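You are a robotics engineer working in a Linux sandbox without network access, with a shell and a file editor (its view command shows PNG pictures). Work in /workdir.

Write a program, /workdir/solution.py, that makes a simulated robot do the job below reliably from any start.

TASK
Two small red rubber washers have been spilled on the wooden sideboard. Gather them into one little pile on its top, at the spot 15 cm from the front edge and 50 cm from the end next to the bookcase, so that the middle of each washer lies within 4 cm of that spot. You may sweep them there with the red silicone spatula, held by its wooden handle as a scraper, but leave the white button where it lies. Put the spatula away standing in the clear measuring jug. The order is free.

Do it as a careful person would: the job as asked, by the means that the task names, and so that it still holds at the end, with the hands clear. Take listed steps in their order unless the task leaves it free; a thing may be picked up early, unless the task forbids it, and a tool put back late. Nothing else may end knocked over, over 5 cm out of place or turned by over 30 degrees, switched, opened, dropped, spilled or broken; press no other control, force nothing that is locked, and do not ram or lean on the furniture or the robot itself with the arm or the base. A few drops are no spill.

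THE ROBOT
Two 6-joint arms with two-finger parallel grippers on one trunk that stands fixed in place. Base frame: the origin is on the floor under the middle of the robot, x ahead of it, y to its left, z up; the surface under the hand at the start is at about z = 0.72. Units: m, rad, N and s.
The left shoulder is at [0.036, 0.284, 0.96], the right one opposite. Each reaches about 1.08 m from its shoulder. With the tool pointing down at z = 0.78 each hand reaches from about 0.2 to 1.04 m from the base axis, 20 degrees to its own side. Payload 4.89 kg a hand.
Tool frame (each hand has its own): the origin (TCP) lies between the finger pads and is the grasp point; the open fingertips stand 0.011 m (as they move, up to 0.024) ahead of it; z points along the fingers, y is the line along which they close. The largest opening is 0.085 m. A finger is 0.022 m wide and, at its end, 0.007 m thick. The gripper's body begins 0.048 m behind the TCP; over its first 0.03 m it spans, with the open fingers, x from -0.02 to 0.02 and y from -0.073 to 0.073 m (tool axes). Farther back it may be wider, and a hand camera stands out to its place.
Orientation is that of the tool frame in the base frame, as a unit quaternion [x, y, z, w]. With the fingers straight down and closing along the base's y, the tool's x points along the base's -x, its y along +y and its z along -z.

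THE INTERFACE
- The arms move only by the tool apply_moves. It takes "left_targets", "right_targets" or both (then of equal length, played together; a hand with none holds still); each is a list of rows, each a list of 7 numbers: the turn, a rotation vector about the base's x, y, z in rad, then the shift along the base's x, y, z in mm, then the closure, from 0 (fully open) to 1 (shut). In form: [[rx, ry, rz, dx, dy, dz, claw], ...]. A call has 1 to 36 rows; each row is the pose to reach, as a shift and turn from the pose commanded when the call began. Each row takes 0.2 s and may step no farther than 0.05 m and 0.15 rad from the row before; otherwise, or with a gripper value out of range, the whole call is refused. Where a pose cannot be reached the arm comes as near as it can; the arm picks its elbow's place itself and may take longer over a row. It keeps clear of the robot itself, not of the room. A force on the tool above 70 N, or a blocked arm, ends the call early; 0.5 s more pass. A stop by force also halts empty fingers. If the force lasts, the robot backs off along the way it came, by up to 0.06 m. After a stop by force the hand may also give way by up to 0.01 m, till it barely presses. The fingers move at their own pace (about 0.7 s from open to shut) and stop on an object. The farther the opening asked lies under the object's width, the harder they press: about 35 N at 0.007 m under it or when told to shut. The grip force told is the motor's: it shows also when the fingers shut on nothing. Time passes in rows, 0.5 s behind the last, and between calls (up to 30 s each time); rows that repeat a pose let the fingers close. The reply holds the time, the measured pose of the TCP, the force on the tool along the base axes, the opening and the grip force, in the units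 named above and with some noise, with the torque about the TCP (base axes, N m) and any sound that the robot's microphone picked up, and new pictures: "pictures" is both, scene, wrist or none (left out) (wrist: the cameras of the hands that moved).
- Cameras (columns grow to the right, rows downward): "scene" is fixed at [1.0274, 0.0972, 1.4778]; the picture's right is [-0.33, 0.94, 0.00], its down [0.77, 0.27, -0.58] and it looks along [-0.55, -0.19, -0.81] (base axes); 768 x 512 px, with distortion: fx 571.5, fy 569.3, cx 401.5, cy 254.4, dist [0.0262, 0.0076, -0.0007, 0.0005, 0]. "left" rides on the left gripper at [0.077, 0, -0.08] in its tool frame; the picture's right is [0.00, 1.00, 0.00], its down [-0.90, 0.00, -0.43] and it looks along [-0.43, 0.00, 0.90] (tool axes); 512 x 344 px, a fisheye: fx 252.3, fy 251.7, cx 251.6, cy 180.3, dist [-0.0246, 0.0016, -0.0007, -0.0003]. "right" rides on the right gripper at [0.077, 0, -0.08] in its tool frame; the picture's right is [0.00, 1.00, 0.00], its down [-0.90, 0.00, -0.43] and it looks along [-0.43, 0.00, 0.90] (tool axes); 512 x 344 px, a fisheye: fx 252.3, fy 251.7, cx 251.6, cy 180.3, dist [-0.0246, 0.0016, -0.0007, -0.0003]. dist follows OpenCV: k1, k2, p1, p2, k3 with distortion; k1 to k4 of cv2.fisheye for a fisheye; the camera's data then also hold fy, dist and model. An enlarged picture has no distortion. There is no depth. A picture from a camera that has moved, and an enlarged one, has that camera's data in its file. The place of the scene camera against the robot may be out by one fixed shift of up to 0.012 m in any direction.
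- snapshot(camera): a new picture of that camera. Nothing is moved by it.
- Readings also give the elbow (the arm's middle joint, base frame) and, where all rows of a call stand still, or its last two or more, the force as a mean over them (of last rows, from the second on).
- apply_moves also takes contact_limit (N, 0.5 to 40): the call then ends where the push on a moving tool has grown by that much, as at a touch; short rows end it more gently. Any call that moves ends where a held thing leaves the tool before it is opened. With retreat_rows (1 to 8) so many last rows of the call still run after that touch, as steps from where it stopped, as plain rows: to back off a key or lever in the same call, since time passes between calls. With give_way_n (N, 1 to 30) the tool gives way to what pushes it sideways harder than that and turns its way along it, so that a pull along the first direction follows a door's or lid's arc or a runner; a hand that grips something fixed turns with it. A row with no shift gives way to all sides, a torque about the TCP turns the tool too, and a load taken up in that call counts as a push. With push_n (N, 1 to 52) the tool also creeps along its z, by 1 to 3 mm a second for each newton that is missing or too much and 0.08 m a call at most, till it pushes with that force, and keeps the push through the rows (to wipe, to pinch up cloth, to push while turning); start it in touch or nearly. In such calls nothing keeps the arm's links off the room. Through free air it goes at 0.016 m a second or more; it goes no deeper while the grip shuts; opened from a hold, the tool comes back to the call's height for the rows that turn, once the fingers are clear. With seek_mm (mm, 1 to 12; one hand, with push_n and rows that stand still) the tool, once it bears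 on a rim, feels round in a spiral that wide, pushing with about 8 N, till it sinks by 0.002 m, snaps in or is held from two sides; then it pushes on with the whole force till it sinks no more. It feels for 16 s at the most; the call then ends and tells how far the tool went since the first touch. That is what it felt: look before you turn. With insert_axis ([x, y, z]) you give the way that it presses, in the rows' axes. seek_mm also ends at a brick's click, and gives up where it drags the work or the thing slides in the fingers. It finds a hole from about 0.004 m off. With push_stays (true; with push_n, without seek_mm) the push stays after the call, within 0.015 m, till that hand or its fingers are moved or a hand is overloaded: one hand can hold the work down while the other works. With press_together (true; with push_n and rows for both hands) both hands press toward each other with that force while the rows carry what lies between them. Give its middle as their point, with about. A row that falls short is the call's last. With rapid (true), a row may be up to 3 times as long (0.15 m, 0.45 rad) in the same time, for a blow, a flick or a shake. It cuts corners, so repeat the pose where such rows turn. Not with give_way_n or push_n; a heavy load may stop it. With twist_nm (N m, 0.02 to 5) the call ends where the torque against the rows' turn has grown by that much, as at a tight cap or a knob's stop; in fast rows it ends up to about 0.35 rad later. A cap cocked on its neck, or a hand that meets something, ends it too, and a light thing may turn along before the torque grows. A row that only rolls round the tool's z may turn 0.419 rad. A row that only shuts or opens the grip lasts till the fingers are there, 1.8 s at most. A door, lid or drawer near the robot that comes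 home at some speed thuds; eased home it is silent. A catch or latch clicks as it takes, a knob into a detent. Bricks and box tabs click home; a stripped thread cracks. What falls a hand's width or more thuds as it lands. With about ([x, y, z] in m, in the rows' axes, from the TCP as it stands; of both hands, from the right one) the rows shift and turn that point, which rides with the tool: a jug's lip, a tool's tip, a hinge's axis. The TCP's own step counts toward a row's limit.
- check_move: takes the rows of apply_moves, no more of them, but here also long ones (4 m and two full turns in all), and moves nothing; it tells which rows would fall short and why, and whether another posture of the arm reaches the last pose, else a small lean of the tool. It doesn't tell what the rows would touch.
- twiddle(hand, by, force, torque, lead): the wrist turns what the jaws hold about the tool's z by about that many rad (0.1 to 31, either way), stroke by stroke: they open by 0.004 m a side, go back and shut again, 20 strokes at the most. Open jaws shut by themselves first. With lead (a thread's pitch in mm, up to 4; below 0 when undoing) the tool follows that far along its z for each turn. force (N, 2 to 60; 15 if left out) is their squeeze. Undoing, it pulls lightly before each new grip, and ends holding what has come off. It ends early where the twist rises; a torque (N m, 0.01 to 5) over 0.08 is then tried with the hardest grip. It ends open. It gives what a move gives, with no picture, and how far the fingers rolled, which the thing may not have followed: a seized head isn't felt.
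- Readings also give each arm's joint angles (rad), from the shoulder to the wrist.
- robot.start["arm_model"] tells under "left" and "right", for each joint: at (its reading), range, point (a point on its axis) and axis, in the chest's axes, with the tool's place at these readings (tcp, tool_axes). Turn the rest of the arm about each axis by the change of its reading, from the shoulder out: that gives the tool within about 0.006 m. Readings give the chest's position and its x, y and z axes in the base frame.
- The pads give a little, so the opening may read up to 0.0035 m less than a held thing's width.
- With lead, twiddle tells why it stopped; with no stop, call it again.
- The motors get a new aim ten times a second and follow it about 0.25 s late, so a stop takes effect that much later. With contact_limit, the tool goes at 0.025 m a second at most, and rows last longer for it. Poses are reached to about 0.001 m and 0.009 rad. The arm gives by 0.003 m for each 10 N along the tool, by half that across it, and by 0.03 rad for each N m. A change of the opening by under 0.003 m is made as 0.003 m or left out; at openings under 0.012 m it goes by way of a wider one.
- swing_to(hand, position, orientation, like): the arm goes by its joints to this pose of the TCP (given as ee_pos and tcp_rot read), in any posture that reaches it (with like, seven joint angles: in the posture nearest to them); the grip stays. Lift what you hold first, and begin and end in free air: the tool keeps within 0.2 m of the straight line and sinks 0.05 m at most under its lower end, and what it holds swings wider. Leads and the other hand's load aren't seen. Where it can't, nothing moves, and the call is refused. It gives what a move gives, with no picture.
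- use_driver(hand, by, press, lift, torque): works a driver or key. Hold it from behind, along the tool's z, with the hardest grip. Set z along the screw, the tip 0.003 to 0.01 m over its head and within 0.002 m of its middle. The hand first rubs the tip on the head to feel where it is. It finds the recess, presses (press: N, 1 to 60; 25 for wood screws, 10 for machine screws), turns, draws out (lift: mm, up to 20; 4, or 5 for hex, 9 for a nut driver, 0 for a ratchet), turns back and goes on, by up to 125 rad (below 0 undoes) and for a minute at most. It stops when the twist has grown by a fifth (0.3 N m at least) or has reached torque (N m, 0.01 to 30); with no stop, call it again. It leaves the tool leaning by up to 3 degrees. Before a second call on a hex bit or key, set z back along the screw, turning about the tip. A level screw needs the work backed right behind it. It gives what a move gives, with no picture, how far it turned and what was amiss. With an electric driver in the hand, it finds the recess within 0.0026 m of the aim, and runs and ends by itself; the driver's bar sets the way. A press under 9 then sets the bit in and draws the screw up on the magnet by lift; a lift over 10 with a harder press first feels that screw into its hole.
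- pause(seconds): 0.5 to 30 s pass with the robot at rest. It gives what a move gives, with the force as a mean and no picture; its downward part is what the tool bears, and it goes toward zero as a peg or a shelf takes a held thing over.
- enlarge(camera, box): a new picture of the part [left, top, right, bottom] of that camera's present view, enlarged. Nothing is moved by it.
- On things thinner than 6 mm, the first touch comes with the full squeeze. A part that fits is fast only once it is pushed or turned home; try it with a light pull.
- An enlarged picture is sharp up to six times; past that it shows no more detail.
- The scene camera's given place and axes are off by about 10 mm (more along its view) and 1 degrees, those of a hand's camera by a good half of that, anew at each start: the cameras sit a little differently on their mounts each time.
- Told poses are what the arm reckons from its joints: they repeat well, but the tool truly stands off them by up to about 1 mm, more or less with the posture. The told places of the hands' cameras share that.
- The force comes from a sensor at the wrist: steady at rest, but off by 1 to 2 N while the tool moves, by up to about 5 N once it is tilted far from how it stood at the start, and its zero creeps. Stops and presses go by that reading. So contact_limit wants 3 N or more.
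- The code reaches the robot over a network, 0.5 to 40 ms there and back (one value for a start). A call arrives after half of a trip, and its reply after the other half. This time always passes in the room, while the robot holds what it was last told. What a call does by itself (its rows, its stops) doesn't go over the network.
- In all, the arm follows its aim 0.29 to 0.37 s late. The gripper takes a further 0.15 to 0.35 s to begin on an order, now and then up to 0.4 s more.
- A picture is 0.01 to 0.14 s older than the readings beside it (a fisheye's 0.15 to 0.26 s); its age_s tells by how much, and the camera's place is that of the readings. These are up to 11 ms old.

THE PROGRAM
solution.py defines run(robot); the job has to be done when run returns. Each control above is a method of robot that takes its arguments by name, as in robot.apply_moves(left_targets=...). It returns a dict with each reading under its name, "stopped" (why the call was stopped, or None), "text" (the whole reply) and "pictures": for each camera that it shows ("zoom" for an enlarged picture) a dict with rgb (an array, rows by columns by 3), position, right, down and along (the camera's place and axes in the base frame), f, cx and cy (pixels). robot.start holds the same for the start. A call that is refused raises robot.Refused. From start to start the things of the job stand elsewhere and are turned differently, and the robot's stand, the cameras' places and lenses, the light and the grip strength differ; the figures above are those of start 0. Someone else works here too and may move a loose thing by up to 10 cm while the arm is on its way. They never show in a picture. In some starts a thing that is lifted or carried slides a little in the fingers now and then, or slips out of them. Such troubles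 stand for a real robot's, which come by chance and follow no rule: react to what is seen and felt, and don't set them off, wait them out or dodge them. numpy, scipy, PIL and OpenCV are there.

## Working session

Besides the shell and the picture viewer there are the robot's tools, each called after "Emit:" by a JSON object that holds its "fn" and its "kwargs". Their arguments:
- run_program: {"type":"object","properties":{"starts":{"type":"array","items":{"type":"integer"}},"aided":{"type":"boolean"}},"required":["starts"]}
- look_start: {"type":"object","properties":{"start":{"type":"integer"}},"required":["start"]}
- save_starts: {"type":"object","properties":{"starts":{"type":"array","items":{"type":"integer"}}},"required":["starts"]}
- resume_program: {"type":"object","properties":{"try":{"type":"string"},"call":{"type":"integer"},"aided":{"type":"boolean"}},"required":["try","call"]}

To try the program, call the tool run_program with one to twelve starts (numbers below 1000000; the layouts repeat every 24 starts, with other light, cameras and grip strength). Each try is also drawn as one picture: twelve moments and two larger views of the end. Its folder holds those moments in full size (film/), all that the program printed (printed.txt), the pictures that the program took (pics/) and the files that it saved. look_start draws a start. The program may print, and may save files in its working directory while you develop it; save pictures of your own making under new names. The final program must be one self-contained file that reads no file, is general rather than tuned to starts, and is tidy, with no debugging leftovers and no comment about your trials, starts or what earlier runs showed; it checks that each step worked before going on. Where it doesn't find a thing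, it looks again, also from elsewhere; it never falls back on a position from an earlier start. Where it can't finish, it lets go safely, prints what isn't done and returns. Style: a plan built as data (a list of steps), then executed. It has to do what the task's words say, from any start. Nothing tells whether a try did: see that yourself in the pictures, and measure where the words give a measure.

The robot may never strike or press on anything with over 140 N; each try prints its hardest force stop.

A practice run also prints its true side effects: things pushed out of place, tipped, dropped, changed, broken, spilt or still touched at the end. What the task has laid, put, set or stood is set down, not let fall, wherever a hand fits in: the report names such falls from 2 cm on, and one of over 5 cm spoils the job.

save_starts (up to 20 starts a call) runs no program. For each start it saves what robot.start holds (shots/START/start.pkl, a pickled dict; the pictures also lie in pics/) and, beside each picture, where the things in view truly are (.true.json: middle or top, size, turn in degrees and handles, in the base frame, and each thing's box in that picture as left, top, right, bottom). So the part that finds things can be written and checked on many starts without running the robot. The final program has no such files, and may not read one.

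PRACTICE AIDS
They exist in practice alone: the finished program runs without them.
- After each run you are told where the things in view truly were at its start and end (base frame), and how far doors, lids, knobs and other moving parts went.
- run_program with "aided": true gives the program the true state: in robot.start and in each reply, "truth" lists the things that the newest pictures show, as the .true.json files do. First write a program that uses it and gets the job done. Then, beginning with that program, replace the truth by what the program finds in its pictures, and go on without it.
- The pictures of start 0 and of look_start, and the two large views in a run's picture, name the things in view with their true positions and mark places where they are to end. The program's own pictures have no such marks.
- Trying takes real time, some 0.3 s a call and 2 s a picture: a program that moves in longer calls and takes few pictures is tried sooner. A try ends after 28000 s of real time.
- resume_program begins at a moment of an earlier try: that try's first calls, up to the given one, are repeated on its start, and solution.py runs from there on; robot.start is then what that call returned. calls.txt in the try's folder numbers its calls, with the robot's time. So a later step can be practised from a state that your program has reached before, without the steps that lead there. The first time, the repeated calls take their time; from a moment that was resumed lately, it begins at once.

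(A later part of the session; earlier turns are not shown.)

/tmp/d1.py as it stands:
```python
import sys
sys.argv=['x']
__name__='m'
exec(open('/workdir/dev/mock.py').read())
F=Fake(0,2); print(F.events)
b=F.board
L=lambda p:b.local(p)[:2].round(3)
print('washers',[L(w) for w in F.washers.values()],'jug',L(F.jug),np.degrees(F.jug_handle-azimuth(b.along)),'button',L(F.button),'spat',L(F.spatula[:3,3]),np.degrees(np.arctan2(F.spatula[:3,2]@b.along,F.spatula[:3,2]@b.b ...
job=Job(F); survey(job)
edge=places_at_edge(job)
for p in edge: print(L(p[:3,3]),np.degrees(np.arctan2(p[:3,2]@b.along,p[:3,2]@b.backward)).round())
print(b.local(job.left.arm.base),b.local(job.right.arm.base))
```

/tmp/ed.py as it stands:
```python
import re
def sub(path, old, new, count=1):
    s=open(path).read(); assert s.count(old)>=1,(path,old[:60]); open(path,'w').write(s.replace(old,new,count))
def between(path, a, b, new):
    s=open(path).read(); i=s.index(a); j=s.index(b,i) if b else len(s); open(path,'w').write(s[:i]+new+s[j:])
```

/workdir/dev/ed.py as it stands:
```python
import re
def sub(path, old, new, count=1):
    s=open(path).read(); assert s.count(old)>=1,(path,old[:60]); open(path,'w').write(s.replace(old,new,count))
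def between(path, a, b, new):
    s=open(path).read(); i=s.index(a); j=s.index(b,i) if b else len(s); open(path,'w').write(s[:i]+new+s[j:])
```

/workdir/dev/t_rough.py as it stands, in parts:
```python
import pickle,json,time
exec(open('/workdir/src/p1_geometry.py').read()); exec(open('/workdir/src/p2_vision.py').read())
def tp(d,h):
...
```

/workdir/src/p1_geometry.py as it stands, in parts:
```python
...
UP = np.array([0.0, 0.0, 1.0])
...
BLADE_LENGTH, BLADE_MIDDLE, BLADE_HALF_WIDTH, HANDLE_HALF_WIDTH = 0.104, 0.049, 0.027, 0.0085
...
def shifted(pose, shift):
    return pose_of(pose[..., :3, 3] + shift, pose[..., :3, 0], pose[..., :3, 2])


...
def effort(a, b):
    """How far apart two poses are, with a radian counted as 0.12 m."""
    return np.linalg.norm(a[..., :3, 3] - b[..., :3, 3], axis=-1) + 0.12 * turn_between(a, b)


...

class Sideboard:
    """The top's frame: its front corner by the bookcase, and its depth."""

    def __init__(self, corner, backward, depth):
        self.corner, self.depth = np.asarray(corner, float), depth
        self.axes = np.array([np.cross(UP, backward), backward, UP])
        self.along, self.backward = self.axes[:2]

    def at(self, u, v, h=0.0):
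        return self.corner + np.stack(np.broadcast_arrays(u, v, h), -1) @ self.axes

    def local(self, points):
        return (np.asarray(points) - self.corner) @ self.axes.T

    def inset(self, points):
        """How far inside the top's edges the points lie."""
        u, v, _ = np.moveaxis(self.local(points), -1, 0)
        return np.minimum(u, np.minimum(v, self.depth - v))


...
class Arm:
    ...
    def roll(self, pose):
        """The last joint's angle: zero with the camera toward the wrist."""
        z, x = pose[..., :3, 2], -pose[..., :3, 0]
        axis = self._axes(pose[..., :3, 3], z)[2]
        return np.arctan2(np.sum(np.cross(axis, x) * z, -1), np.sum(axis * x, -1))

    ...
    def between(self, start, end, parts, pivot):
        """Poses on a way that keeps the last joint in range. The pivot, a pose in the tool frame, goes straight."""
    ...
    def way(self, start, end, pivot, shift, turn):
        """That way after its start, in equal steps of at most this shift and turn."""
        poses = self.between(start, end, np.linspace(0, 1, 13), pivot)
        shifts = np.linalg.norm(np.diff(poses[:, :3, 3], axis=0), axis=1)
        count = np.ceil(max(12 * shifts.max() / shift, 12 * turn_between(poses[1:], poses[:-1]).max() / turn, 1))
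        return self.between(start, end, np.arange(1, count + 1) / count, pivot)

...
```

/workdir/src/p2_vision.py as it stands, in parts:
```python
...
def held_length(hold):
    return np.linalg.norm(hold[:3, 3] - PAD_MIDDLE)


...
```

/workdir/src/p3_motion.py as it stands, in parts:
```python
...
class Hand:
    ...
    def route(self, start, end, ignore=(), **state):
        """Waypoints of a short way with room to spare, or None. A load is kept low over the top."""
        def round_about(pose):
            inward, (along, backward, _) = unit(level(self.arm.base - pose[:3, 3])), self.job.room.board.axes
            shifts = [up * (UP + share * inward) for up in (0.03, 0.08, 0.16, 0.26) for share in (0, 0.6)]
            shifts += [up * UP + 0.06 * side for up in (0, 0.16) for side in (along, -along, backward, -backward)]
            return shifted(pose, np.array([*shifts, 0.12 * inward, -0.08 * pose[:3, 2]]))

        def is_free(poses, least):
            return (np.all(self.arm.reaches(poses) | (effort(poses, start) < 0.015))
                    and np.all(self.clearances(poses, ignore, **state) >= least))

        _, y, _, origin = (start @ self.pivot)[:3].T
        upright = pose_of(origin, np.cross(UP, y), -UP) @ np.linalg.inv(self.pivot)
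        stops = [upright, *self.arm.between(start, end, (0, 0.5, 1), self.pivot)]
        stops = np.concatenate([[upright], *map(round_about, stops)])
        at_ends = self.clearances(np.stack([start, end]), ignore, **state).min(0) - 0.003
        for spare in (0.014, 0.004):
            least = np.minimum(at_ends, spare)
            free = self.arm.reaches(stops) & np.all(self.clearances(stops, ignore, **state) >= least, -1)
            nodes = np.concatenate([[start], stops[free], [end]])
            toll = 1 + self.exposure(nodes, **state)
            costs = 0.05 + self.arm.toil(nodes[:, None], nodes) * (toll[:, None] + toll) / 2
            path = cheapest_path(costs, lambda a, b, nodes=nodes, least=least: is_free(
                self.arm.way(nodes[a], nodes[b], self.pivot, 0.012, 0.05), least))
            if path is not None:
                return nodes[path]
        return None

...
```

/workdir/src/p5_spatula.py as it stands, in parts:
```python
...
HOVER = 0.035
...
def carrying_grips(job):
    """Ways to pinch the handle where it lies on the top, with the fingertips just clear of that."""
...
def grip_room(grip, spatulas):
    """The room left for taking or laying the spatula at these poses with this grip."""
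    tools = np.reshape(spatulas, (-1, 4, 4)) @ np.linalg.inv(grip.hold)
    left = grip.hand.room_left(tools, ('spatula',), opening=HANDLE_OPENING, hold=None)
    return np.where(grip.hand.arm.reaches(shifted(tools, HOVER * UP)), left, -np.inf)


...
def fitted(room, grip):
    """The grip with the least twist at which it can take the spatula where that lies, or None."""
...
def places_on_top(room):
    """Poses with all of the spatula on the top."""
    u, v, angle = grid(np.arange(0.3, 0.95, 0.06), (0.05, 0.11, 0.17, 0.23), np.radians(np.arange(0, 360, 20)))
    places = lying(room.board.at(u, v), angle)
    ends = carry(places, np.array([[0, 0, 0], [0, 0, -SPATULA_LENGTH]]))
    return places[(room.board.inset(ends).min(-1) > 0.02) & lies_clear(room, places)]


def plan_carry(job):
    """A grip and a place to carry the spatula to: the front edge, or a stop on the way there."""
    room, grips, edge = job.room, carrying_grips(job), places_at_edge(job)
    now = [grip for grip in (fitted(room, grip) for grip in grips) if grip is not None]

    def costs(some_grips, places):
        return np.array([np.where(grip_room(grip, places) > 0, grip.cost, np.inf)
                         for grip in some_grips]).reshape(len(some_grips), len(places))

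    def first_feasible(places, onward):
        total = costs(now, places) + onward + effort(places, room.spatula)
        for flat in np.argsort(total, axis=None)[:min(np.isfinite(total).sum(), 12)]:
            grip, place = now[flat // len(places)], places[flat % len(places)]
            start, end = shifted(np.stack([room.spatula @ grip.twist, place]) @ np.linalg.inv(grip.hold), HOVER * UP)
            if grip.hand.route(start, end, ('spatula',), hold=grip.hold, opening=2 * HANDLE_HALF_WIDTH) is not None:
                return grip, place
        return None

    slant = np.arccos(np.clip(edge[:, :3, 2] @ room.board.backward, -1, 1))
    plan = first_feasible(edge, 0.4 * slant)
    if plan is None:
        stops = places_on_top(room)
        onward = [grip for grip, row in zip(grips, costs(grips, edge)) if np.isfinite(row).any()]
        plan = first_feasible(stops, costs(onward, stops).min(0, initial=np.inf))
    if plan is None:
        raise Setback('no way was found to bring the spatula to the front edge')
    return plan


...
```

```bash
cd /workdir && cat >> /tmp/d1.py <<'EOF'
print('----')
room=job.room; grips=carrying_grips(job)
now=[g for g in (fitted(room,g) for g in grips) if g is not None]
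D=lambda g:'%s a%.0f L%.3f tw%.0f c%.2f'%(g.hand.name[0],np.degrees(np.arctan2(g.hold[0,2],g.hold[2,2])),held_length(g.hold),np.degrees(np.arcsin(g.twist[1,2])),g.cost)
for g in now:
    ok=grip_room(g,edge)>0
    res=[]
    for place in edge[ok][np.argsort(effort(edge[ok],room.spatula))][:3]:
        start,end=shifted(np.stack([room.spatula@g.twist,place])@np.linalg.inv(g.hold),HOVER*UP)
        t=time.process_time(); r=g.hand.route(start,end,('spatula',),hold=g.hold,opening=.017)
        res.append((tuple(L(place[:3,3]).tolist()),None if r is None else len(r),round(time.process_time()-t,1),'roll %.1f>%.1f'%(g.hand.arm.roll(start),g.hand.arm.roll(end))))
    print(D(g),ok.sum(),res)
EOF
OMP_NUM_THREADS=1 python /tmp/d1.py | sed -n '/----/,$p'
```

```text
----
l a30 L0.230 tw-22 c2.22 65 [((0.395, 0.138), None, 1.2, 'roll -1.6>-2.1'), ((0.399, 0.156), 5, 0.6, 'roll -1.6>-2.4'), ((0.406, 0.169), 5, 0.6, 'roll -1.6>-2.6')]
l a60 L0.123 tw-11 c1.07 62 [((0.395, 0.138), None, 1.2, 'roll -1.6>-2.2'), ((0.399, 0.156), 6, 0.6, 'roll -1.6>-2.4'), ((0.406, 0.169), 5, 1.1, 'roll -1.6>-2.6')]
l a60 L0.146 tw-11 c1.14 64 [((0.395, 0.138), 5, 0.6, 'roll -1.6>-2.2'), ((0.399, 0.156), 5, 0.6, 'roll -1.6>-2.4'), ((0.406, 0.169), 5, 0.5, 'roll -1.6>-2.6')]
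l a75 L0.123 tw-22 c1.55 60 [((0.395, 0.138), 4, 0.5, 'roll -1.9>-2.2'), ((0.399, 0.156), None, 1.0, 'roll -1.9>-2.4'), ((0.406, 0.169), None, 0.9, 'roll -1.9>-2.6')]
l a75 L0.146 tw-22 c1.62 64 [((0.395, 0.138), None, 1.1, 'roll -1.9>-2.2'), ((0.399, 0.156), None, 1.2, 'roll -1.9>-2.4'), ((0.406, 0.169), None, 1.1, 'roll -1.9>-2.6')]
l a75 L0.171 tw-22 c1.70 64 [((0.395, 0.138), 5, 0.5, 'roll -1.8>-2.2'), ((0.399, 0.156), 6, 1.3, 'roll -1.8>-2.4'), ((0.406, 0.169), 5, 0.6, 'roll -1.8>-2.6')]
l a120 L0.146 tw22 c1.71 13 [((0.395, 0.138), None, 1.4, 'roll -1.2>-2.5'), ((0.399, 0.156), None, 1.5, 'roll -1.2>-2.6'), ((0.406, 0.169), 4, 0.5, 'roll -1.2>-2.8')]
l a-60 L0.123 tw-11 c1.07 62 [((0.395, 0.138), None, 1.3, 'roll 1.5>0.9'), ((0.399, 0.156), 6, 0.7, 'roll 1.5>0.7'), ((0.406, 0.169), 5, 0.9, 'roll 1.5>0.5')]
l a-60 L0.146 tw-11 c1.14 65 [((0.395, 0.138), 5, 0.6, 'roll 1.6>1.0'), ((0.399, 0.156), 5, 0.4, 'roll 1.6>0.7'), ((0.406, 0.169), 5, 0.3, 'roll 1.6>0.5')]
l a-75 L0.146 tw-22 c1.62 65 [((0.395, 0.138), 5, 0.4, 'roll 1.3>0.9'), ((0.399, 0.156), 5, 0.4, 'roll 1.3>0.7'), ((0.406, 0.169), 4, 0.4, 'roll 1.3>0.5')]
l a-75 L0.171 tw-22 c1.70 65 [((0.395, 0.138), 5, 0.4, 'roll 1.3>1.0'), ((0.399, 0.156), 5, 0.5, 'roll 1.3>0.8'), ((0.406, 0.169), 5, 0.4, 'roll 1.3>0.6')]
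l a-120 L0.146 tw22 c1.71 14 [((0.395, 0.138), None, 1.3, 'roll 1.9>0.7'), ((0.399, 0.156), None, 1.4, 'roll 1.9>0.5'), ((0.406, 0.169), 4, 0.5, 'roll 1.9>0.4')]
r a60 L0.123 tw0 c0.79 7 [((0.395, 0.138), None, 1.3, 'roll -0.7>-1.2'), ((0.399, 0.156), None, 1.4, 'roll -0.7>-1.3'), ((0.406, 0.169), None, 1.4, 'roll -0.7>-1.5')]
r a60 L0.146 tw0 c0.86 9 [((0.395, 0.138), None, 1.4, 'roll -0.7>-1.1'), ((0.399, 0.156), None, 1.5, 'roll -0.7>-1.3'), ((0.406, 0.169), None, 1.4, 'roll -0.7>-1.5')]
r a75 L0.123 tw0 c0.70 7 [((0.395, 0.138), 3, 0.1, 'roll -0.8>-1.3'), ((0.399, 0.156), None, 1.4, 'roll -0.8>-1.5'), ((0.406, 0.169), None, 1.4, 'roll -0.8>-1.6')]
r a75 L0.146 tw0 c0.77 9 [((0.395, 0.138), None, 1.3, 'roll -0.8>-1.2'), ((0.399, 0.156), None, 1.3, 'roll -0.8>-1.4'), ((0.406, 0.169), None, 1.4, 'roll -0.8>-1.6')]
r a75 L0.171 tw0 c0.84 9 [((0.395, 0.138), None, 1.4, 'roll -0.7>-1.2'), ((0.399, 0.156), None, 1.3, 'roll -0.7>-1.4'), ((0.406, 0.169), None, 1.3, 'roll -0.7>-1.6')]
r a75 L0.201 tw11 c1.51 10 [((0.395, 0.138), None, 1.2, 'roll -0.5>-1.2'), ((0.399, 0.156), None, 1.2, 'roll -0.5>-1.3'), ((0.406, 0.169), None, 1.3, 'roll -0.5>-1.5')]
r a75 L0.231 tw0 c1.02 10 [((0.395, 0.138), None, 1.3, 'roll -0.7>-1.1'), ((0.399, 0.156), None, 1.4, 'roll -0.7>-1.3'), ((0.406, 0.169), None, 1.4, 'roll -0.7>-1.5')]
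r a90 L0.123 tw0 c0.67 7 [((0.395, 0.138), None, 1.3, 'roll -0.9>-1.4'), ((0.399, 0.156), None, 1.3, 'roll -0.9>-1.6'), ((0.406, 0.169), None, 1.4, 'roll -0.9>-1.7')]
r a90 L0.146 tw0 c0.73 7 [((0.395, 0.138), 3, 0.2, 'roll -0.8>-1.4'), ((0.399, 0.156), None, 1.3, 'roll -0.8>-1.5'), ((0.406, 0.169), None, 1.4, 'roll -0.8>-1.7')]
r a90 L0.171 tw0 c0.81 9 [((0.395, 0.138), 3, 0.2, 'roll -0.8>-1.3'), ((0.399, 0.156), None, 1.4, 'roll -0.8>-1.5'), ((0.406, 0.169), None, 1.4, 'roll -0.8>-1.7')]
r a90 L0.200 tw0 c0.90 9 [((0.395, 0.138), 5, 0.3, 'roll -0.8>-1.3'), ((0.399, 0.156), 4, 0.2, 'roll -0.8>-1.4'), ((0.406, 0.169), 4, 0.2, 'roll -0.8>-1.6')]
r a90 L0.230 tw11 c1.57 10 [((0.395, 0.138), None, 1.4, 'roll -0.6>-1.2'), ((0.399, 0.156), None, 1.5, 'roll -0.6>-1.4'), ((0.406, 0.169), None, 1.4, 'roll -0.6>-1.6')]
r a105 L0.123 tw0 c0.70 7 [((0.395, 0.138), None, 1.2, 'roll -0.9>-1.5'), ((0.399, 0.156), None, 1.3, 'roll -0.9>-1.7'), ((0.406, 0.169), None, 1.3, 'roll -0.9>-1.9')]
r a105 L0.146 tw0 c0.77 6 [((0.395, 0.138), None, 1.3, 'roll -0.9>-1.5'), ((0.399, 0.156), None, 1.3, 'roll -0.9>-1.6'), ((0.406, 0.169), None, 1.4, 'roll -0.9>-1.8')]
r a105 L0.171 tw0 c0.84 7 [((0.395, 0.138), 3, 0.8, 'roll -0.9>-1.4'), ((0.399, 0.156), 3, 0.9, 'roll -0.9>-1.6'), ((0.406, 0.169), 3, 1.0, 'roll -0.9>-1.8')]
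r a105 L0.201 tw0 c0.93 7 [((0.395, 0.138), 4, 0.2, 'roll -0.8>-1.4'), ((0.399, 0.156), 4, 0.2, 'roll -0.8>-1.5'), ((0.406, 0.169), 3, 0.1, 'roll -0.8>-1.7')]
r a105 L0.231 tw-11 c1.60 8 [((0.395, 0.138), 5, 0.2, 'roll -1.0>-1.3'), ((0.399, 0.156), 4, 0.1, 'roll -1.0>-1.5'), ((0.406, 0.169), 4, 0.1, 'roll -1.0>-1.7')]
r a120 L0.123 tw-11 c1.37 3 [((0.415, 0.177), None, 1.3, 'roll -1.2>-2.2'), ((0.274, 0.156), None, 1.3, 'roll -1.2>-2.0'), ((0.245, 0.138), None, 1.2, 'roll -1.2>-1.8')]
r a120 L0.146 tw0 c0.86 3 [((0.406, 0.169), None, 1.5, 'roll -0.9>-1.9'), ((0.415, 0.177), None, 1.5, 'roll -0.9>-2.1'), ((0.245, 0.138), None, 1.5, 'roll -0.9>-1.8')]
r a120 L0.171 tw0 c0.93 5 [((0.395, 0.138), None, 1.5, 'roll -0.9>-1.5'), ((0.399, 0.156), None, 1.5, 'roll -0.9>-1.7'), ((0.406, 0.169), None, 1.5, 'roll -0.9>-1.9')]
r a120 L0.201 tw0 c1.02 5 [((0.395, 0.138), 3, 1.1, 'roll -0.8>-1.4'), ((0.399, 0.156), 3, 0.9, 'roll -0.8>-1.7'), ((0.406, 0.169), 3, 0.9, 'roll -0.8>-1.9')]
r a120 L0.231 tw0 c1.11 5 [((0.395, 0.138), None, 1.6, 'roll -0.8>-1.4'), ((0.399, 0.156), None, 1.5, 'roll -0.8>-1.6'), ((0.406, 0.169), None, 1.5, 'roll -0.8>-1.8')]
r a135 L0.123 tw-22 c2.07 0 []
r a135 L0.146 tw-22 c2.14 0 []
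r a135 L0.171 tw-22 c2.21 0 []
r a135 L0.201 tw-11 c1.73 2 [((0.415, 0.177), None, 1.5, 'roll -1.0>-2.2'), ((0.245, 0.138), 4, 0.7, 'roll -1.0>-1.8')]
r a135 L0.231 tw0 c1.24 4 [((0.395, 0.138), None, 1.5, 'roll -0.8>-1.5'), ((0.399, 0.156), None, 1.5, 'roll -0.8>-1.7'), ((0.406, 0.169), None, 1.5, 'roll -0.8>-2.0')]
r a-60 L0.123 tw0 c0.79 7 [((0.395, 0.138), None, 1.4, 'roll 2.5>2.0'), ((0.399, 0.156), None, 1.4, 'roll 2.5>1.8'), ((0.406, 0.169), None, 1.4, 'roll 2.5>1.6')]
r a-60 L0.146 tw0 c0.86 10 [((0.395, 0.138), None, 1.4, 'roll 2.5>2.0'), ((0.399, 0.156), None, 1.4, 'roll 2.5>1.8'), ((0.406, 0.169), None, 1.4, 'roll 2.5>1.6')]
r a-75 L0.123 tw0 c0.70 7 [((0.395, 0.138), None, 1.4, 'roll 2.4>1.9'), ((0.399, 0.156), None, 1.4, 'roll 2.4>1.7'), ((0.406, 0.169), None, 1.4, 'roll 2.4>1.5')]
r a-75 L0.146 tw0 c0.77 10 [((0.395, 0.138), None, 1.5, 'roll 2.4>1.9'), ((0.399, 0.156), None, 1.5, 'roll 2.4>1.7'), ((0.406, 0.169), None, 1.4, 'roll 2.4>1.5')]
r a-75 L0.171 tw0 c0.84 10 [((0.395, 0.138), None, 1.4, 'roll 2.4>1.9'), ((0.399, 0.156), None, 1.4, 'roll 2.4>1.8'), ((0.406, 0.169), None, 1.5, 'roll 2.4>1.6')]
r a-75 L0.201 tw11 c1.51 10 [((0.395, 0.138), None, 1.4, 'roll 2.6>2.0'), ((0.399, 0.156), None, 1.3, 'roll 2.6>1.8'), ((0.406, 0.169), None, 1.3, 'roll 2.6>1.6')]
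r a-75 L0.231 tw0 c1.02 10 [((0.395, 0.138), None, 1.4, 'roll 2.4>2.0'), ((0.399, 0.156), None, 1.4, 'roll 2.4>1.8'), ((0.406, 0.169), None, 1.4, 'roll 2.4>1.7')]
r a-90 L0.123 tw0 c0.67 7 [((0.395, 0.138), None, 1.4, 'roll 2.3>1.8'), ((0.399, 0.156), None, 1.4, 'roll 2.3>1.6'), ((0.406, 0.169), None, 1.4, 'roll 2.3>1.4')]
r a-90 L0.146 tw0 c0.73 7 [((0.395, 0.138), None, 1.4, 'roll 2.3>1.8'), ((0.399, 0.156), None, 1.4, 'roll 2.3>1.6'), ((0.406, 0.169), None, 1.5, 'roll 2.3>1.4')]
r a-90 L0.171 tw0 c0.81 9 [((0.395, 0.138), None, 1.4, 'roll 2.3>1.8'), ((0.399, 0.156), None, 1.4, 'roll 2.3>1.7'), ((0.406, 0.169), None, 1.5, 'roll 2.3>1.5')]
r a-90 L0.200 tw0 c0.90 10 [((0.395, 0.138), None, 1.3, 'roll 2.4>1.9'), ((0.399, 0.156), None, 1.4, 'roll 2.4>1.7'), ((0.406, 0.169), None, 1.5, 'roll 2.4>1.5')]
r a-90 L0.230 tw11 c1.57 10 [((0.395, 0.138), None, 1.6, 'roll 2.6>1.9'), ((0.399, 0.156), None, 1.6, 'roll 2.6>1.7'), ((0.406, 0.169), None, 1.6, 'roll 2.6>1.6')]
r a-105 L0.123 tw0 c0.70 7 [((0.395, 0.138), None, 1.4, 'roll 2.2>1.6'), ((0.399, 0.156), None, 1.4, 'roll 2.2>1.5'), ((0.406, 0.169), None, 1.4, 'roll 2.2>1.3')]
r a-105 L0.146 tw0 c0.77 6 [((0.395, 0.138), None, 1.3, 'roll 2.3>1.7'), ((0.399, 0.156), None, 1.4, 'roll 2.3>1.5'), ((0.406, 0.169), None, 1.5, 'roll 2.3>1.3')]
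r a-105 L0.171 tw0 c0.84 7 [((0.395, 0.138), 3, 0.9, 'roll 2.3>1.7'), ((0.399, 0.156), None, 1.5, 'roll 2.3>1.5'), ((0.406, 0.169), None, 1.4, 'roll 2.3>1.4')]
r a-105 L0.201 tw0 c0.93 8 [((0.395, 0.138), None, 1.5, 'roll 2.3>1.8'), ((0.399, 0.156), None, 1.5, 'roll 2.3>1.6'), ((0.406, 0.169), None, 1.4, 'roll 2.3>1.4')]
r a-105 L0.231 tw-11 c1.60 9 [((0.395, 0.138), None, 1.5, 'roll 2.1>1.8'), ((0.399, 0.156), None, 1.4, 'roll 2.1>1.6'), ((0.406, 0.169), None, 1.6, 'roll 2.1>1.5')]
r a-120 L0.123 tw-11 c1.37 3 [((0.415, 0.177), None, 1.4, 'roll 2.0>1.0'), ((0.274, 0.156), None, 1.4, 'roll 2.0>1.2'), ((0.245, 0.138), None, 1.2, 'roll 2.0>1.3')]
r a-120 L0.146 tw0 c0.86 4 [((0.406, 0.169), None, 1.4, 'roll 2.2>1.2'), ((0.415, 0.177), None, 1.5, 'roll 2.2>1.0'), ((0.245, 0.138), None, 1.5, 'roll 2.2>1.4')]
r a-120 L0.171 tw0 c0.93 5 [((0.395, 0.138), None, 1.4, 'roll 2.3>1.6'), ((0.399, 0.156), None, 1.5, 'roll 2.3>1.4'), ((0.406, 0.169), None, 1.4, 'roll 2.3>1.2')]
r a-120 L0.201 tw0 c1.02 5 [((0.395, 0.138), None, 1.4, 'roll 2.3>1.7'), ((0.399, 0.156), None, 1.4, 'roll 2.3>1.5'), ((0.406, 0.169), None, 1.5, 'roll 2.3>1.3')]
r a-120 L0.231 tw0 c1.11 5 [((0.395, 0.138), None, 1.5, 'roll 2.3>1.7'), ((0.399, 0.156), None, 1.4, 'roll 2.3>1.5'), ((0.406, 0.169), None, 1.5, 'roll 2.3>1.3')]
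r a-135 L0.123 tw-22 c2.07 0 []
r a-135 L0.146 tw-22 c2.14 0 []
r a-135 L0.171 tw-22 c2.21 0 []
r a-135 L0.201 tw-11 c1.73 2 [((0.415, 0.177), None, 1.5, 'roll 2.1>0.9'), ((0.245, 0.138), 4, 0.6, 'roll 2.1>1.3')]
r a-135 L0.231 tw0 c1.24 4 [((0.395, 0.138), None, 1.4, 'roll 2.4>1.7'), ((0.399, 0.156), None, 1.4, 'roll 2.4>1.4'), ((0.406, 0.169), None, 1.5, 'roll 2.4>1.2')]
r a-150 L0.123 tw-22 c2.19 1 [((0.415, 0.177), 3, 0.1, 'roll 1.6>0.6')]
r a-150 L0.146 tw-22 c2.26 1 [((0.415, 0.177), 4, 0.3, 'roll 1.7>0.6')]
```

View /workdir/start0/pics/000_scene.png

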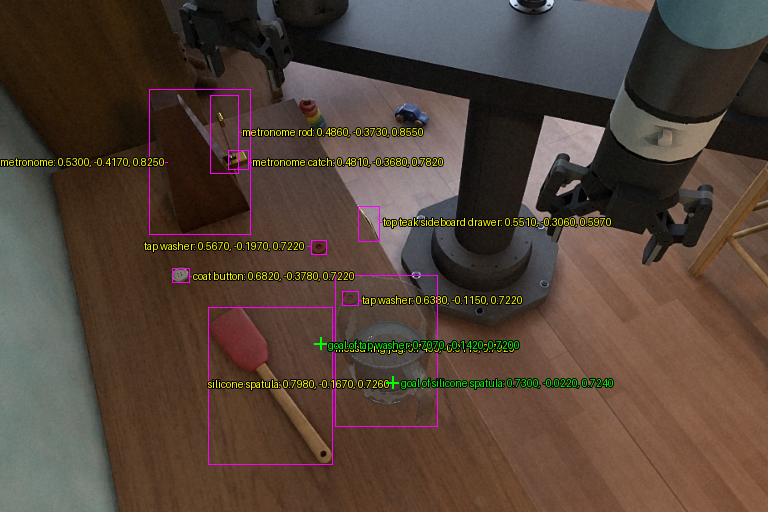

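```bash
cd /workdir && python - <<'EOF'
s=open('/tmp/d1.py').read()
s=s[:s.index("for p in edge:")]
s+='''
room=job.room; grips=carrying_grips(job)
now=[g for g in (fitted(room,g) for g in grips) if g is not None]
D=lambda g:'%s a%.0f L%.3f tw%.0f c%.2f'%(g.hand.name[0],np.degrees(np.arctan2(g.hold[0,2],g.hold[2,2])),held_length(g.hold),np.degrees(np.arcsin(g.twist[1,2])),g.cost)
_cp=cheapest_path; N=[0]
def cheapest_path(c,f):
    def g(a,b): N[0]+=1; return f(a,b)
    r=_cp(c,g,3000); N.append(len(c)); return r
for g in sorted(now,key=lambda g:g.cost)[:10]:
    ok=grip_room(g,edge)>0
    res=[]
    for place in edge[ok][np.argsort(effort(edge[ok],room.spatula))][:2]:
        start,end=shifted(np.stack([room.spatula@g.twist,place])@np.linalg.inv(g.hold),HOVER*UP); N[:]=[0]
        t=time.process_time(); r=g.hand.route(start,end,('spatula',),hold=g.hold,opening=.017)
        res.append((None if r is None else len(r),list(N),round(time.process_time()-t,1), None if r is None else (r[:,2,3]-.72).round(2).tolist()))
    print(D(g),ok.sum(),res)
'''
open('/tmp/d2.py','w').write(s)
EOF
OMP_NUM_THREADS=1 python /tmp/d2.py | tail -10
```

```text
r a90 L0.123 tw0 c0.67 7 [(3, [464, 65], 2.2, [0.22, 0.22, 0.06]), (3, [477, 63], 2.3, [0.22, 0.22, 0.06])]
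r a-90 L0.123 tw0 c0.67 7 [(3, [422, 63], 2.1, [0.22, 0.22, 0.06]), (3, [477, 63], 2.5, [0.22, 0.22, 0.06])]
r a75 L0.123 tw0 c0.70 7 [(3, [23, 57], 0.1, [0.06, 0.06, 0.06]), (3, [303, 57], 1.6, [0.14, 0.22, 0.06])]
r a105 L0.123 tw0 c0.70 7 [(3, [415, 58], 2.1, [0.22, 0.22, 0.06]), (4, [403, 57], 2.0, [0.22, 0.22, 0.09, 0.06])]
r a-75 L0.123 tw0 c0.70 7 [(3, [264, 57], 1.3, [0.22, 0.14, 0.06]), (3, [303, 57], 1.5, [0.14, 0.22, 0.06])]
r a-105 L0.123 tw0 c0.70 7 [(3, [394, 57], 1.9, [0.22, 0.22, 0.06]), (4, [403, 57], 1.9, [0.22, 0.22, 0.09, 0.06])]
r a90 L0.146 tw0 c0.73 7 [(3, [36, 62], 0.2, [0.06, 0.06, 0.06]), (4, [464, 62], 2.2, [0.22, 0.22, 0.06, 0.06])]
r a-90 L0.146 tw0 c0.73 7 [(4, [440, 62], 2.0, [0.22, 0.22, 0.09, 0.06]), (4, [464, 62], 2.2, [0.22, 0.22, 0.06, 0.06])]
r a75 L0.146 tw0 c0.77 9 [(4, [351, 56], 1.6, [0.09, 0.22, 0.14, 0.06]), (4, [375, 56], 1.7, [0.22, 0.22, 0.09, 0.06])]
r a105 L0.146 tw0 c0.77 6 [(3, [295, 58], 1.3, [0.22, 0.22, 0.06]), (3, [336, 57], 1.5, [0.22, 0.22, 0.06])]
```

```bash
cd /workdir && python - <<'EOF'
exec(open('dev/ed.py').read())
between('src/p1_geometry.py','def cheapest_path','class Sideboard','''def cheapest_path(costs, is_free, likeness, patience=150):
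    """The nodes after the first on a cheap way to the last one that has only free legs, or None.

    Legs are checked only when they are needed, and a blocked one makes those like it dearer.
    """
    is_free, costs = functools.cache(is_free), costs.copy()
    for _ in range(patience):
        totals, before = dijkstra(costs, indices=0, return_predecessors=True)
        if np.isinf(totals[-1]):
            break
        path = [len(costs) - 1]
        while path[0] != 0:
            path.insert(0, before[path[0]])
        blocked = next((leg for leg in zip(path, path[1:]) if not is_free(*leg)), None)
        if blocked is None:
            return path[1:]
        costs += PEN * np.outer(*likeness[list(blocked)])
        costs[blocked] = np.inf
    return None


''')
sub('src/p3_motion.py','''                self.arm.way(nodes[a], nodes[b], self.pivot, 0.012, 0.05), least))''','''                self.arm.way(nodes[a], nodes[b], self.pivot, 0.012, 0.05), least),
                                 np.exp(-effort(nodes[:, None], nodes) / SIG))''')
s=open('/tmp/d2.py').read()
s=s[:s.index("_cp=")]+'''
_cp=cheapest_path; N=[0]
def cheapest_path(c,f,l):
    def g(a,b): N[0]+=1; return f(a,b)
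    r=_cp(c,g,l,3000); 
    if r is not None: N.append(round(sum(c[a,b] for a,b in zip([0]+r,r)),2))
    return r
for PEN,SIG in ((0,.1),(.05,.08),(.1,.08),(.2,.08),(.1,.15),(.3,.05)):
  res=[]
  for g in sorted(now,key=lambda g:g.cost)[:8]:
    ok=grip_room(g,edge)>0
    for place in edge[ok][np.argsort(effort(edge[ok],room.spatula))][:1]:
        start,end=shifted(np.stack([room.spatula@g.twist,place])@np.linalg.inv(g.hold),HOVER*UP); N[:]=[0]
        r=g.hand.route(start,end,('spatula',),hold=g.hold,opening=.017)
        res.append([float(x) for x in N])
  print(PEN,SIG,res)
'''
open('/tmp/d2.py','w').write(s)
EOF
OMP_NUM_THREADS=1 python /tmp/d2.py | tail -6
```

```text
['moved w1 [0.01 0.06]']
washers [array([0.362, 0.09 ]), array([0.482, 0.139])] jug [0.601 0.081] 1.9999999999999964 button [0.315 0.299] spat [0.417 0.262] -77.0Traceback (most recent call last):
  File "/tmp/d2.py", line 9, in <module>
    job=Job(F); survey(job)
                ~~~~~~^^^^^
  File "/workdir/src/p4_looking.py", line 165, in survey
    go_to_outlook(job, (job.rounds[survey] - 1) * len(OUTLOOKS) + index)
    ~~~~~~~~~~~~~^^^^^^^^^^^^^^^^^^^^^^^^^^^^^^^^^^^^^^^^^^^^^^^^^^^^^^^
  File "/workdir/src/p4_looking.py", line 152, in go_to_outlook
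    hand.travel(poses[hand.room_left(poses) > 0.025])
    ~~~~~~~~~~~^^^^^^^^^^^^^^^^^^^^^^^^^^^^^^^^^^^^^^
  File "/workdir/src/p3_motion.py", line 194, in travel
    self._find_way(poses)
    ~~~~~~~~~~~~~~^^^^^^^
  File "/workdir/src/p3_motion.py", line 200, in _find_way
    waypoints = self.route(self.pose, pose)
  File "/workdir/src/p3_motion.py", line 164, in route
    np.exp(-effort(nodes[:, None], nodes) / SIG))
                                            ^^^
NameError: name 'SIG' is not defined
```

```bash
cd /workdir && sed -i 's/^F=Fake(0,2)/PEN,SIG=0,.1\nF=Fake(0,2)/' /tmp/d2.py && OMP_NUM_THREADS=1 python /tmp/d2.py | tail -6
```

```text
0 0.1 [[464.0, 1.68], [422.0, 1.68], [23.0, 0.9], [415.0, 1.82], [264.0, 1.67], [394.0, 1.82], [36.0, 0.91], [440.0, 1.78]]
0.05 0.08 [[177.0, 1.72], [183.0, 1.72], [14.0, 0.9], [192.0, 1.82], [170.0, 1.67], [182.0, 1.82], [19.0, 0.91], [207.0, 1.85]]
0.1 0.08 [[112.0, 1.72], [126.0, 1.72], [11.0, 0.9], [126.0, 1.82], [118.0, 1.82], [122.0, 1.82], [12.0, 0.91], [136.0, 1.85]]
0.2 0.08 [[67.0, 1.82], [59.0, 1.72], [11.0, 0.9], [84.0, 1.82], [81.0, 1.82], [81.0, 1.82], [10.0, 0.91], [66.0, 1.85]]
0.1 0.15 [[75.0, 2.33], [77.0, 2.33], [16.0, 0.9], [71.0, 2.33], [74.0, 2.33], [71.0, 2.33], [23.0, 0.91], [116.0, 2.88]]
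0.3 0.05 [[93.0, 1.72], [92.0, 1.82], [10.0, 0.9], [128.0, 1.82], [99.0, 1.82], [120.0, 1.87], [10.0, 0.91], [118.0, 1.97]]
```

```bash
cd /workdir && python - <<'EOF'
exec(open('dev/ed.py').read())
sub('src/p1_geometry.py','costs += PEN *','costs += 0.2 *')
sub('src/p3_motion.py','''            path = cheapest_path(costs, lambda a, b, nodes=nodes, least=least: is_free(
                self.arm.way(nodes[a], nodes[b], self.pivot, 0.012, 0.05), least),
                                 np.exp(-effort(nodes[:, None], nodes) / SIG))''','''            path = cheapest_path(costs, functools.partial(is_free, nodes, least),
                                 np.exp(-effort(nodes[:, None], nodes) / 0.08))''')
sub('src/p3_motion.py','''        def is_free(poses, least):
            return''','''        def is_free(nodes, least, first, last):
            poses = self.arm.way(nodes[first], nodes[last], self.pivot, 0.012, 0.05)
            return''')
between('src/p5_spatula.py','    def first_feasible(','    if plan is None:\n        raise','''    def best_carry(places, onward):
        """Tries the likeliest pairs of grip and place, and prefers one with a low way between."""
        bounds = costs(now, places) + onward + effort(places, room.spatula)
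        order, best, plan = bounds.copy(), np.inf, None
        for _ in range(min(np.isfinite(bounds).sum(), 14)):
            row, column = np.unravel_index(np.argmin(order), order.shape)
            grip, place = now[row], places[column]
            ends = shifted(np.stack([room.spatula @ grip.twist, place]) @ np.linalg.inv(grip.hold), HOVER * UP)
            if bounds[row, column] < best:
                way = grip.hand.route(*ends, ('spatula',), hold=grip.hold, opening=2 * HANDLE_HALF_WIDTH)
                cost = np.inf if way is None else bounds[row, column] + 3 * (way[:, 2, 3].max() - ends[1, 2, 3])
                best, plan = min((best, plan), (cost, (grip, place)), key=lambda item: item[0])
            order[row] += 0.1
            order[:, column] += 0.02
            order[row, column] = np.inf
        return plan

    slant = np.arccos(np.clip(edge[:, :3, 2] @ room.board.backward, -1, 1))
    plan = best_carry(edge, 0.4 * slant)
    if plan is None:
        stops = places_on_top(room)
        stops = stops[effort(stops, room.spatula) > 0.08]
        onward = [grip for grip, row in zip(grips, costs(grips, edge)) if np.isfinite(row).any()]
        plan = best_carry(stops, costs(onward, stops).min(0, initial=np.inf))
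''')
EOF
(OMP_NUM_THREADS=1 python dev/mock.py 0 0:1 0:2 0:3 0:4 0:5 0:6 1:4 1:5 1:6 16:4 16:5 > /tmp/m1.txt 2>&1 &) ; OMP_NUM_THREADS=1 timeout 560 python dev/mock.py 2:7 3:8 4:9 5:10 6:11 7:12 8:13 9:14 10:15 11:16 12:17 13:18 14:19 15:20 > /tmp/m2.txt 2>&1; cut -c1-330 /tmp/m1.txt /tmp/m2.txt
```

```text
0 172s hold 86 risk 37 47c 15l cpu 16| r:a90,L0.122 laid [0.27 0.16] -27 l:a27,L0.222 11b 11f -8b* jug | [19, 15] 
0:1 154s hold 73 risk 32 43c 13l cpu 9| moved jug [0.02 0.06] r:a90,L0.121 laid [0.27 0.15] -27 l:a27,L0.222 11b 11f jug | [10, 17] 
0:2 143s hold 58 risk 20 40c 11l cpu 11| moved w1 [0.01 0.06] r:a90,L0.123 laid [0.42 0.18] -9 l:a27,L0.222 11f jug | [15, 17] 
2:7 153s hold 76 risk 9 44c 14l cpu 2| moved w1 [-0.01  0.09] r:a90,L0.121 laid [0.42 0.18] -9 l:a27,L0.222 0f 11b jug | [15, 11] 
3:8 167s hold 103 risk 44 45c 16l cpu 3| moved w0 [-0.04 -0.05] l:a90,L0.123 laid [0.58 0.18] 0 l:a27,L0.223 11f 11f* jug | [14, 10] 
4:9 164s hold 86 risk 25 46c 14l cpu 2| moved jug [-0.05  0.02] r:a90,L0.124 laid [0.57 0.18] 0 l:a27,L0.222 11f 11f jug | [12, 15] 
5:10 160s hold 94 risk 25 44c 15l cpu 3| moved w1 [0.02 0.05] l:a90,L0.124 laid [0.68 0.18] 0 l:a27,L0.222 11f 11f jug | [16, 12] 
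6:11 156s hold 77 risk 24 44c 13l cpu 2| moved spatula [-0.07  0.02] r:a90,L0.124 laid [0.65 0.18] 0 l:a27,L0.222 11b 11f jug | [15, 11] 
7:12 151s hold 70 risk 49 44c 12l cpu 5| moved w0 [ 0.08 -0.05] r:a90,L0.122 laid [0.55 0.18] 0 l:a27,L0.221 11b 11b jug | [15, 11] 
8:13 157s hold 83 risk 22 45c 13l cpu 3| moved w1 [0.02 0.09] l:a-120,L0.122 laid [0.73 0.16] -28 l:a27,L0.220 11f 5f* jug | [15, 12] 
9:14 142s hold 77 risk 27 42c 13l cpu 2| moved spatula [-0.08 -0.01] l:a105,L0.123 laid [0.63 0.18] -0 l:a27,L0.223 11b 11f jug | [10, 23] 
10:15 152s hold 72 risk 21 43c 13l cpu 3| moved w1 [-0.04  0.  ] tw-22 r:a135,L0.121 laid [0.63 0.18] 0 l:a27,L0.221 11b 11f jug | [9, 15] 
11:16 152s hold 73 risk 23 45c 12l cpu 2| moved w0 [0.07 0.01] r:a-60,L0.146 laid [0.79 0.18] 9 l:a27,L0.222 11f 11f jug | [12, 14] 
12:17 149s hold 84 risk 20 43c 14l cpu 2| moved w0 [-0.05 -0.  ] l:a90,L0.124 laid [0.58 0.18] 0 l:a27,L0.222 11f 11f jug | [14, 10] 
13:18 170s hold 101 risk 47 48c 17l cpu 4| moved w1 [0.04 0.01] l:a90,L0.122 laid [0.58 0.18] -0 l:a27,L0.223 11b 11f 11f jug | [13, 13] 
14:19 158s hold 89 risk 30 44c 15l cpu 5| moved w0 [ 0.01 -0.04] l:a105,L0.147 laid [0.73 0.18] 0 l:a27,L0.220 11f 11f jug | [15, 13] 
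15:20 164s hold 95 risk 31 47c 16l cpu 2| moved w1 [ 0.07 -0.  ] l:a90,L0.122 laid [0.63 0.18] 0 l:a27,L0.224 11f 11f jug | [23, 7] 
```

```bash
cd /workdir && sleep 100; cut -c1-400 /tmp/m1.txt | tail -n +4; cat dev/t_survey.py; OMP_NUM_THREADS=1 timeout 450 python dev/t_survey.py 010_start0 010_start1 010_start3 010_start8 010_start10 010_start12 010_start16 010_start21 010_start22 010_start23 2>&1 | cut -c1-300
```

```text
0:3 154s hold 71 risk 19 44c 13l cpu 9| moved w1 [0.01 0.05] r:a90,L0.123 laid [0.41 0.17] -18 l:a27,L0.223 11f 11f jug | [15, 10] 
0:4 151s hold 67 risk 33 42c 12l cpu 9| moved w0 [0.07 0.02] r:a90,L0.122 laid [0.33 0.17] -18 l:a27,L0.223 11b 11f jug | [10, 16] 
0:5 160s hold 78 risk 34 44c 14l cpu 7| moved w0 [-0.08 -0.03] r:a90,L0.122 laid [0.38 0.17] -18 l:a27,L0.224 11b 11f jug | [16, 12] 
0:6 152s hold 72 risk 26 43c 13l cpu 2| moved jug [0.06 0.01] r:a90,L0.123 laid [0.51 0.18] -9 l:a27,L0.221 11b 11f jug | [10, 17] 
1:4 150s hold 73 risk 18 44c 13l cpu 3| moved w0 [0.07 0.02] r:a-90,L0.145 laid [0.49 0.18] -9 l:a27,L0.223 11f 11f jug | [15, 14] 
1:5 164s hold 83 risk 20 45c 14l cpu 7| moved w0 [-0.08 -0.03] r:a90,L0.145 laid [0.33 0.17] -18 l:a27,L0.224 11f 11f jug | [16, 11] 
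1:6 154s hold 75 risk 13 45c 13l cpu 2| moved jug [0.06 0.01] r:a90,L0.124 laid [0.35 0.17] -18 l:a27,L0.221 11f 11f jug | [15, 10] 
16:4 138s hold 72 risk 32 42c 12l cpu 2| moved w0 [0.07 0.02] l:a105,L0.200 laid [0.6  0.18] -0 l:a27,L0.223 11f 11f jug | [14, 16] 
16:5 149s hold 84 risk 34 44c 14l cpu 2| moved w0 [-0.08 -0.03] l:a105,L0.201 laid [0.6  0.18] 0 l:a27,L0.224 11f 11f jug | [15, 9] 
exec(open('/workdir/dev/lib.py').read())
for run in sys.argv[1:]:
    s=int(run.split('start')[1]); log=load_log(run); errors=new_errors(); V=views_of(log,errors); T=true_board(s); tr=all_truth(log[:14])+truth(s)
    get=lambda n:[np.array(t.get('centre',t.get('top'))) for t in tr if t['name']==n]
    t0=time.time(); b=rough_sideboard(V[:3]); W=V[3:11]
    b=find_end(W,b); e0=T.local(b.at(0,.22))[0]
    calibrate(W,b,errors); t1=time.time()
    b=fit_edges(W,b); t2=time.time()
    print(run,'end0 %.3f'%e0,'spot err',(1000*(T.local(b.at(.5,.15))-[.5,.15,0]))[:2].round(1),'ang %.2f depth %.4f'%(np.degrees(azimuth(b.backward)-azimuth(T.backward)),b.depth),'t %.1f %.1f'%(t1-t0,t2-t1))
    for name,w in(('tap washer',RED),('coat button',WHITE)):
        print('  ',name,[v.camera[0]+':'+','.join('%.1f'%(1000*min(gap(p,q) for q in get(name))) for p in find_discs(v,b,w)) for v in W])
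    t2=time.time();P=find_spatula(W,b); sp=[t for t in tr if t['name']=='silicone spatula'][0]
    print('   spatula',None if P is None else ((1000*(carry(P,np.array([[0,0,-.133]]))[0]-sp['centre']))[:2].round(1),round(np.degrees(azimuth(P[:3,2]))-sp['yaw'],1)),end=' ')
    j,m=find_solid(W,b,jug_solid()); tj=[t for t in tr if t['name']=='water jug']
    a=find_jug_handle(W,j)
    print('jug',(1000*(j-tj[0]['top']))[:2].round(1) if tj else j.round(3),round(m,2),'handle',a and round((np.degrees(a)-(tj[0]['yaw'] if tj else 0)+180)%360-180),end=' ')
    j,m=find_solid(W,b,metronome_solid(b)); print('metro',(1000*(j-get('metronome')[0]))[:2].round(1),round(m,2),'t %.1f'%(time.time()-t2))
010_start0 end0 0.002 spot err [-1.4 -0.3] ang 0.14 depth 0.4445 t 2.3 0.4
   tap washer ['s:2.0,1.5', 'r:1.6,0.5', 'l:2.3,2.7', 'l:1.4', 'l:1.6,1.1', 'l:0.9,1.6', 'l:1.6,0.7', 'l:1.9,1.4']
   coat button ['s:1.2', 'r:1.6', 'l:1.6', 'l:2.2', 'l:3.6', 'l:', 'l:1.2', 'l:']
   spatula (array([-1.9,  1.6]), np.float64(-0.6)) jug [0.5 0.2] 0.8 handle 1 metro [-1.   0.7] 0.59 t 1.2
010_start1 end0 -0.002 spot err [-2.   0.5] ang 0.14 depth 0.4455 t 2.2 0.4
   tap washer ['s:1.7,2.4', 'r:2.4,2.2', 'l:3.2,2.5', 'l:1.7,1.5', 'l:2.6,1.7', 'l:2.0,1.7', 'l:2.0,1.7']
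   coat button ['s:1.8', 'r:1.7', 'l:', 'l:2.7', 'l:3.4,237.3', 'l:', 'l:2.1']
   spatula (array([-0.5,  0.2]), np.float64(-0.3)) jug [-1.7 -0.5] 0.81 handle -1 metro [ 0.9 -2.1] 0.63 t 1.2
010_start3 end0 -0.010 spot err [3.  1.1] ang -0.07 depth 0.4445 t 2.4 0.4
   tap washer ['s:2.6,2.8', 'r:3.2,3.3', 'l:2.8,2.8', 'l:3.7', 'l:3.2,3.8', 'l:2.5,2.2', 'l:2.9']
   coat button ['s:2.4', 'r:0.6,339.3', 'l:', 'l:1.4', 'l:2.1', 'l:', 'l:2.9']
   spatula (array([2. , 0.1]), np.float64(0.4)) jug [0.5 4.3] 0.86 handle 1 metro [2.7 1.4] 0.64 t 1.2
010_start8 end0 -0.004 spot err [2.  0.9] ang -0.10 depth 0.4445 t 2.3 0.4
   tap washer ['s:0.5,1.3', 'r:1.1,1.5', 'l:1.3,1.1', 'l:1.1,2.3', 'l:0.5,1.6', 'l:0.9,0.6', 'l:1.0,0.3', 'l:1.2,0.5']
   coat button ['s:1.1', 'r:0.7', 'l:1.2', 'l:1.5,794.7', 'l:0.5', 'l:1.2', 'l:1.7', 'l:2.3']
   spatula (array([-0.5,  1.2]), np.float64(-0.2)) jug [-0.8  2.2] 0.85 handle 3 metro [ 1.2 -1. ] 0.64 t 1.4
010_start10 end0 -0.002 spot err [-2.2 -1.1] ang 0.03 depth 0.4445 t 2.0 0.4
   tap washer ['s:2.2,2.5', 'r:2.8,2.2', 'l:1.1,3.7', 'l:2.2,2.3', 'l:2.5,2.6', 'l:2.5,2.9', 'l:1.6,2.4']
   coat button ['s:2.5', 'r:2.8', 'l:3.1', 'l:2.8', 'l:2.8', 'l:2.1', 'l:4.1']
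   spatula (array([-1.2,  2.9]), np.float64(0.1)) jug [-4.1  1.4] 0.73 handle 4 metro [-1. -0.] 0.64 t 1.3
010_start12 end0 -0.005 spot err [-1.3 -0.4] ang 0.04 depth 0.4455 t 2.3 0.4
   tap washer ['s:0.6,0.5', 'r:1.0,0.8', 'l:1.6,2.8', 'l:0.4,0.4', 'l:0.5,1.1', 'l:0.8,0.9', 'l:0.8,0.2', 'l:1.0,0.3']
   coat button ['s:1.2', 'r:0.9', 'l:1.8', 'l:0.8,910.6', 'l:1.8', 'l:0.7', 'l:1.3', 'l:']
   spatula (array([-1.6,  1.4]), np.float64(-0.1)) jug [0.4 2.1] 0.83 handle -2 metro [ 0.8 -1.6] 0.59 t 1.3
010_start16 end0 0.005 spot err [-0.6  0. ] ang -0.00 depth 0.4450 t 2.0 0.4
   tap washer ['s:0.6,0.4', 'r:0.7,0.6', 'l:0.5,0.9', 'l:1.0,0.5', 'l:0.8,0.4', 'l:1.0,0.1', 'l:0.2,0.3']
   coat button ['s:1.1', 'r:0.9', 'l:', 'l:3.8,446.7', 'l:1.6', 'l:', 'l:1.1']
   spatula (array([-0.6,  0.5]), np.float64(-0.3)) jug [0.9 1.5] 0.87 handle -2 metro [3.  0.7] 0.62 t 1.2
010_start21 end0 -0.005 spot err [-1.5 -0.2] ang -0.29 depth 0.4460 t 2.2 0.4
   tap washer ['s:1.1,1.1', 'r:1.0,1.9', 'l:1.9,2.4', 'l:1.1,1.9', 'l:1.0,1.5', 'l:1.7,1.9', 'l:1.0,1.6', 'l:1.1,0.9']
   coat button ['s:2.1', 'r:', 'l:3.1', 'l:1.3', 'l:2.9', 'l:', 'l:1.4', 'l:']
   spatula (array([-0.6,  0.2]), np.float64(0.1)) jug [-2.1 -0.5] 0.73 handle None metro [ 0.3 -1.4] 0.72 t 1.2
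010_start22 end0 -0.013 spot err [-2.3  1.2] ang -0.00 depth 0.4450 t 1.9 0.3
   tap washer ['s:0.4,7.3', 'r:1.3,1.2', 'l:1.3,2.6', 'l:0.7,225.0', 'l:0.8', 'l:0.4,1.5', 'l:0.8']
   coat button ['s:2.5', 'r:1.8', 'l:2.4', 'l:2.9', 'l:2.6', 'l:', 'l:2.3,157.5']
   spatula (array([-1.4, -0.8]), np.float64(-0.6)) jug [-1.7  2.9] 0.82 handle 4 metro [ 1.3 -0.6] 0.59 t 1.3
010_start23 end0 -0.013 spot err [0.1 1.4] ang -0.04 depth 0.4475 t 2.1 0.3
   tap washer ['s:2.0,1.9', 'r:0.7,2.2', 'l:0.8,2.5', 'l:2.2,2.3', 'l:1.7,1.6', 'l:0.9,1.5', 'l:1.5,1.8']
   coat button ['s:2.2', 'r:2.9', 'l:2.7', 'l:3.2', 'l:2.8', 'l:3.0', 'l:2.6,148.1']
   spatula (array([ 1.2, -3.3]), np.float64(-0.6)) jug [ 0.5 -1.3] 0.78 handle -1 metro [ 1.5 -3. ] 0.62 t 1.0
```

```bash
cd /workdir && cat dev/build.sh && sh dev/build.sh && python -c "import solution" && wc -l solution.py
```

```text
cd /workdir; cat src/p*.py > solution.py; [ "$1" = final ] || cat dev/rec.py >> solution.py; python3 -c "exec(open('/workdir/solution.py').read())"
1663 solution.py
```

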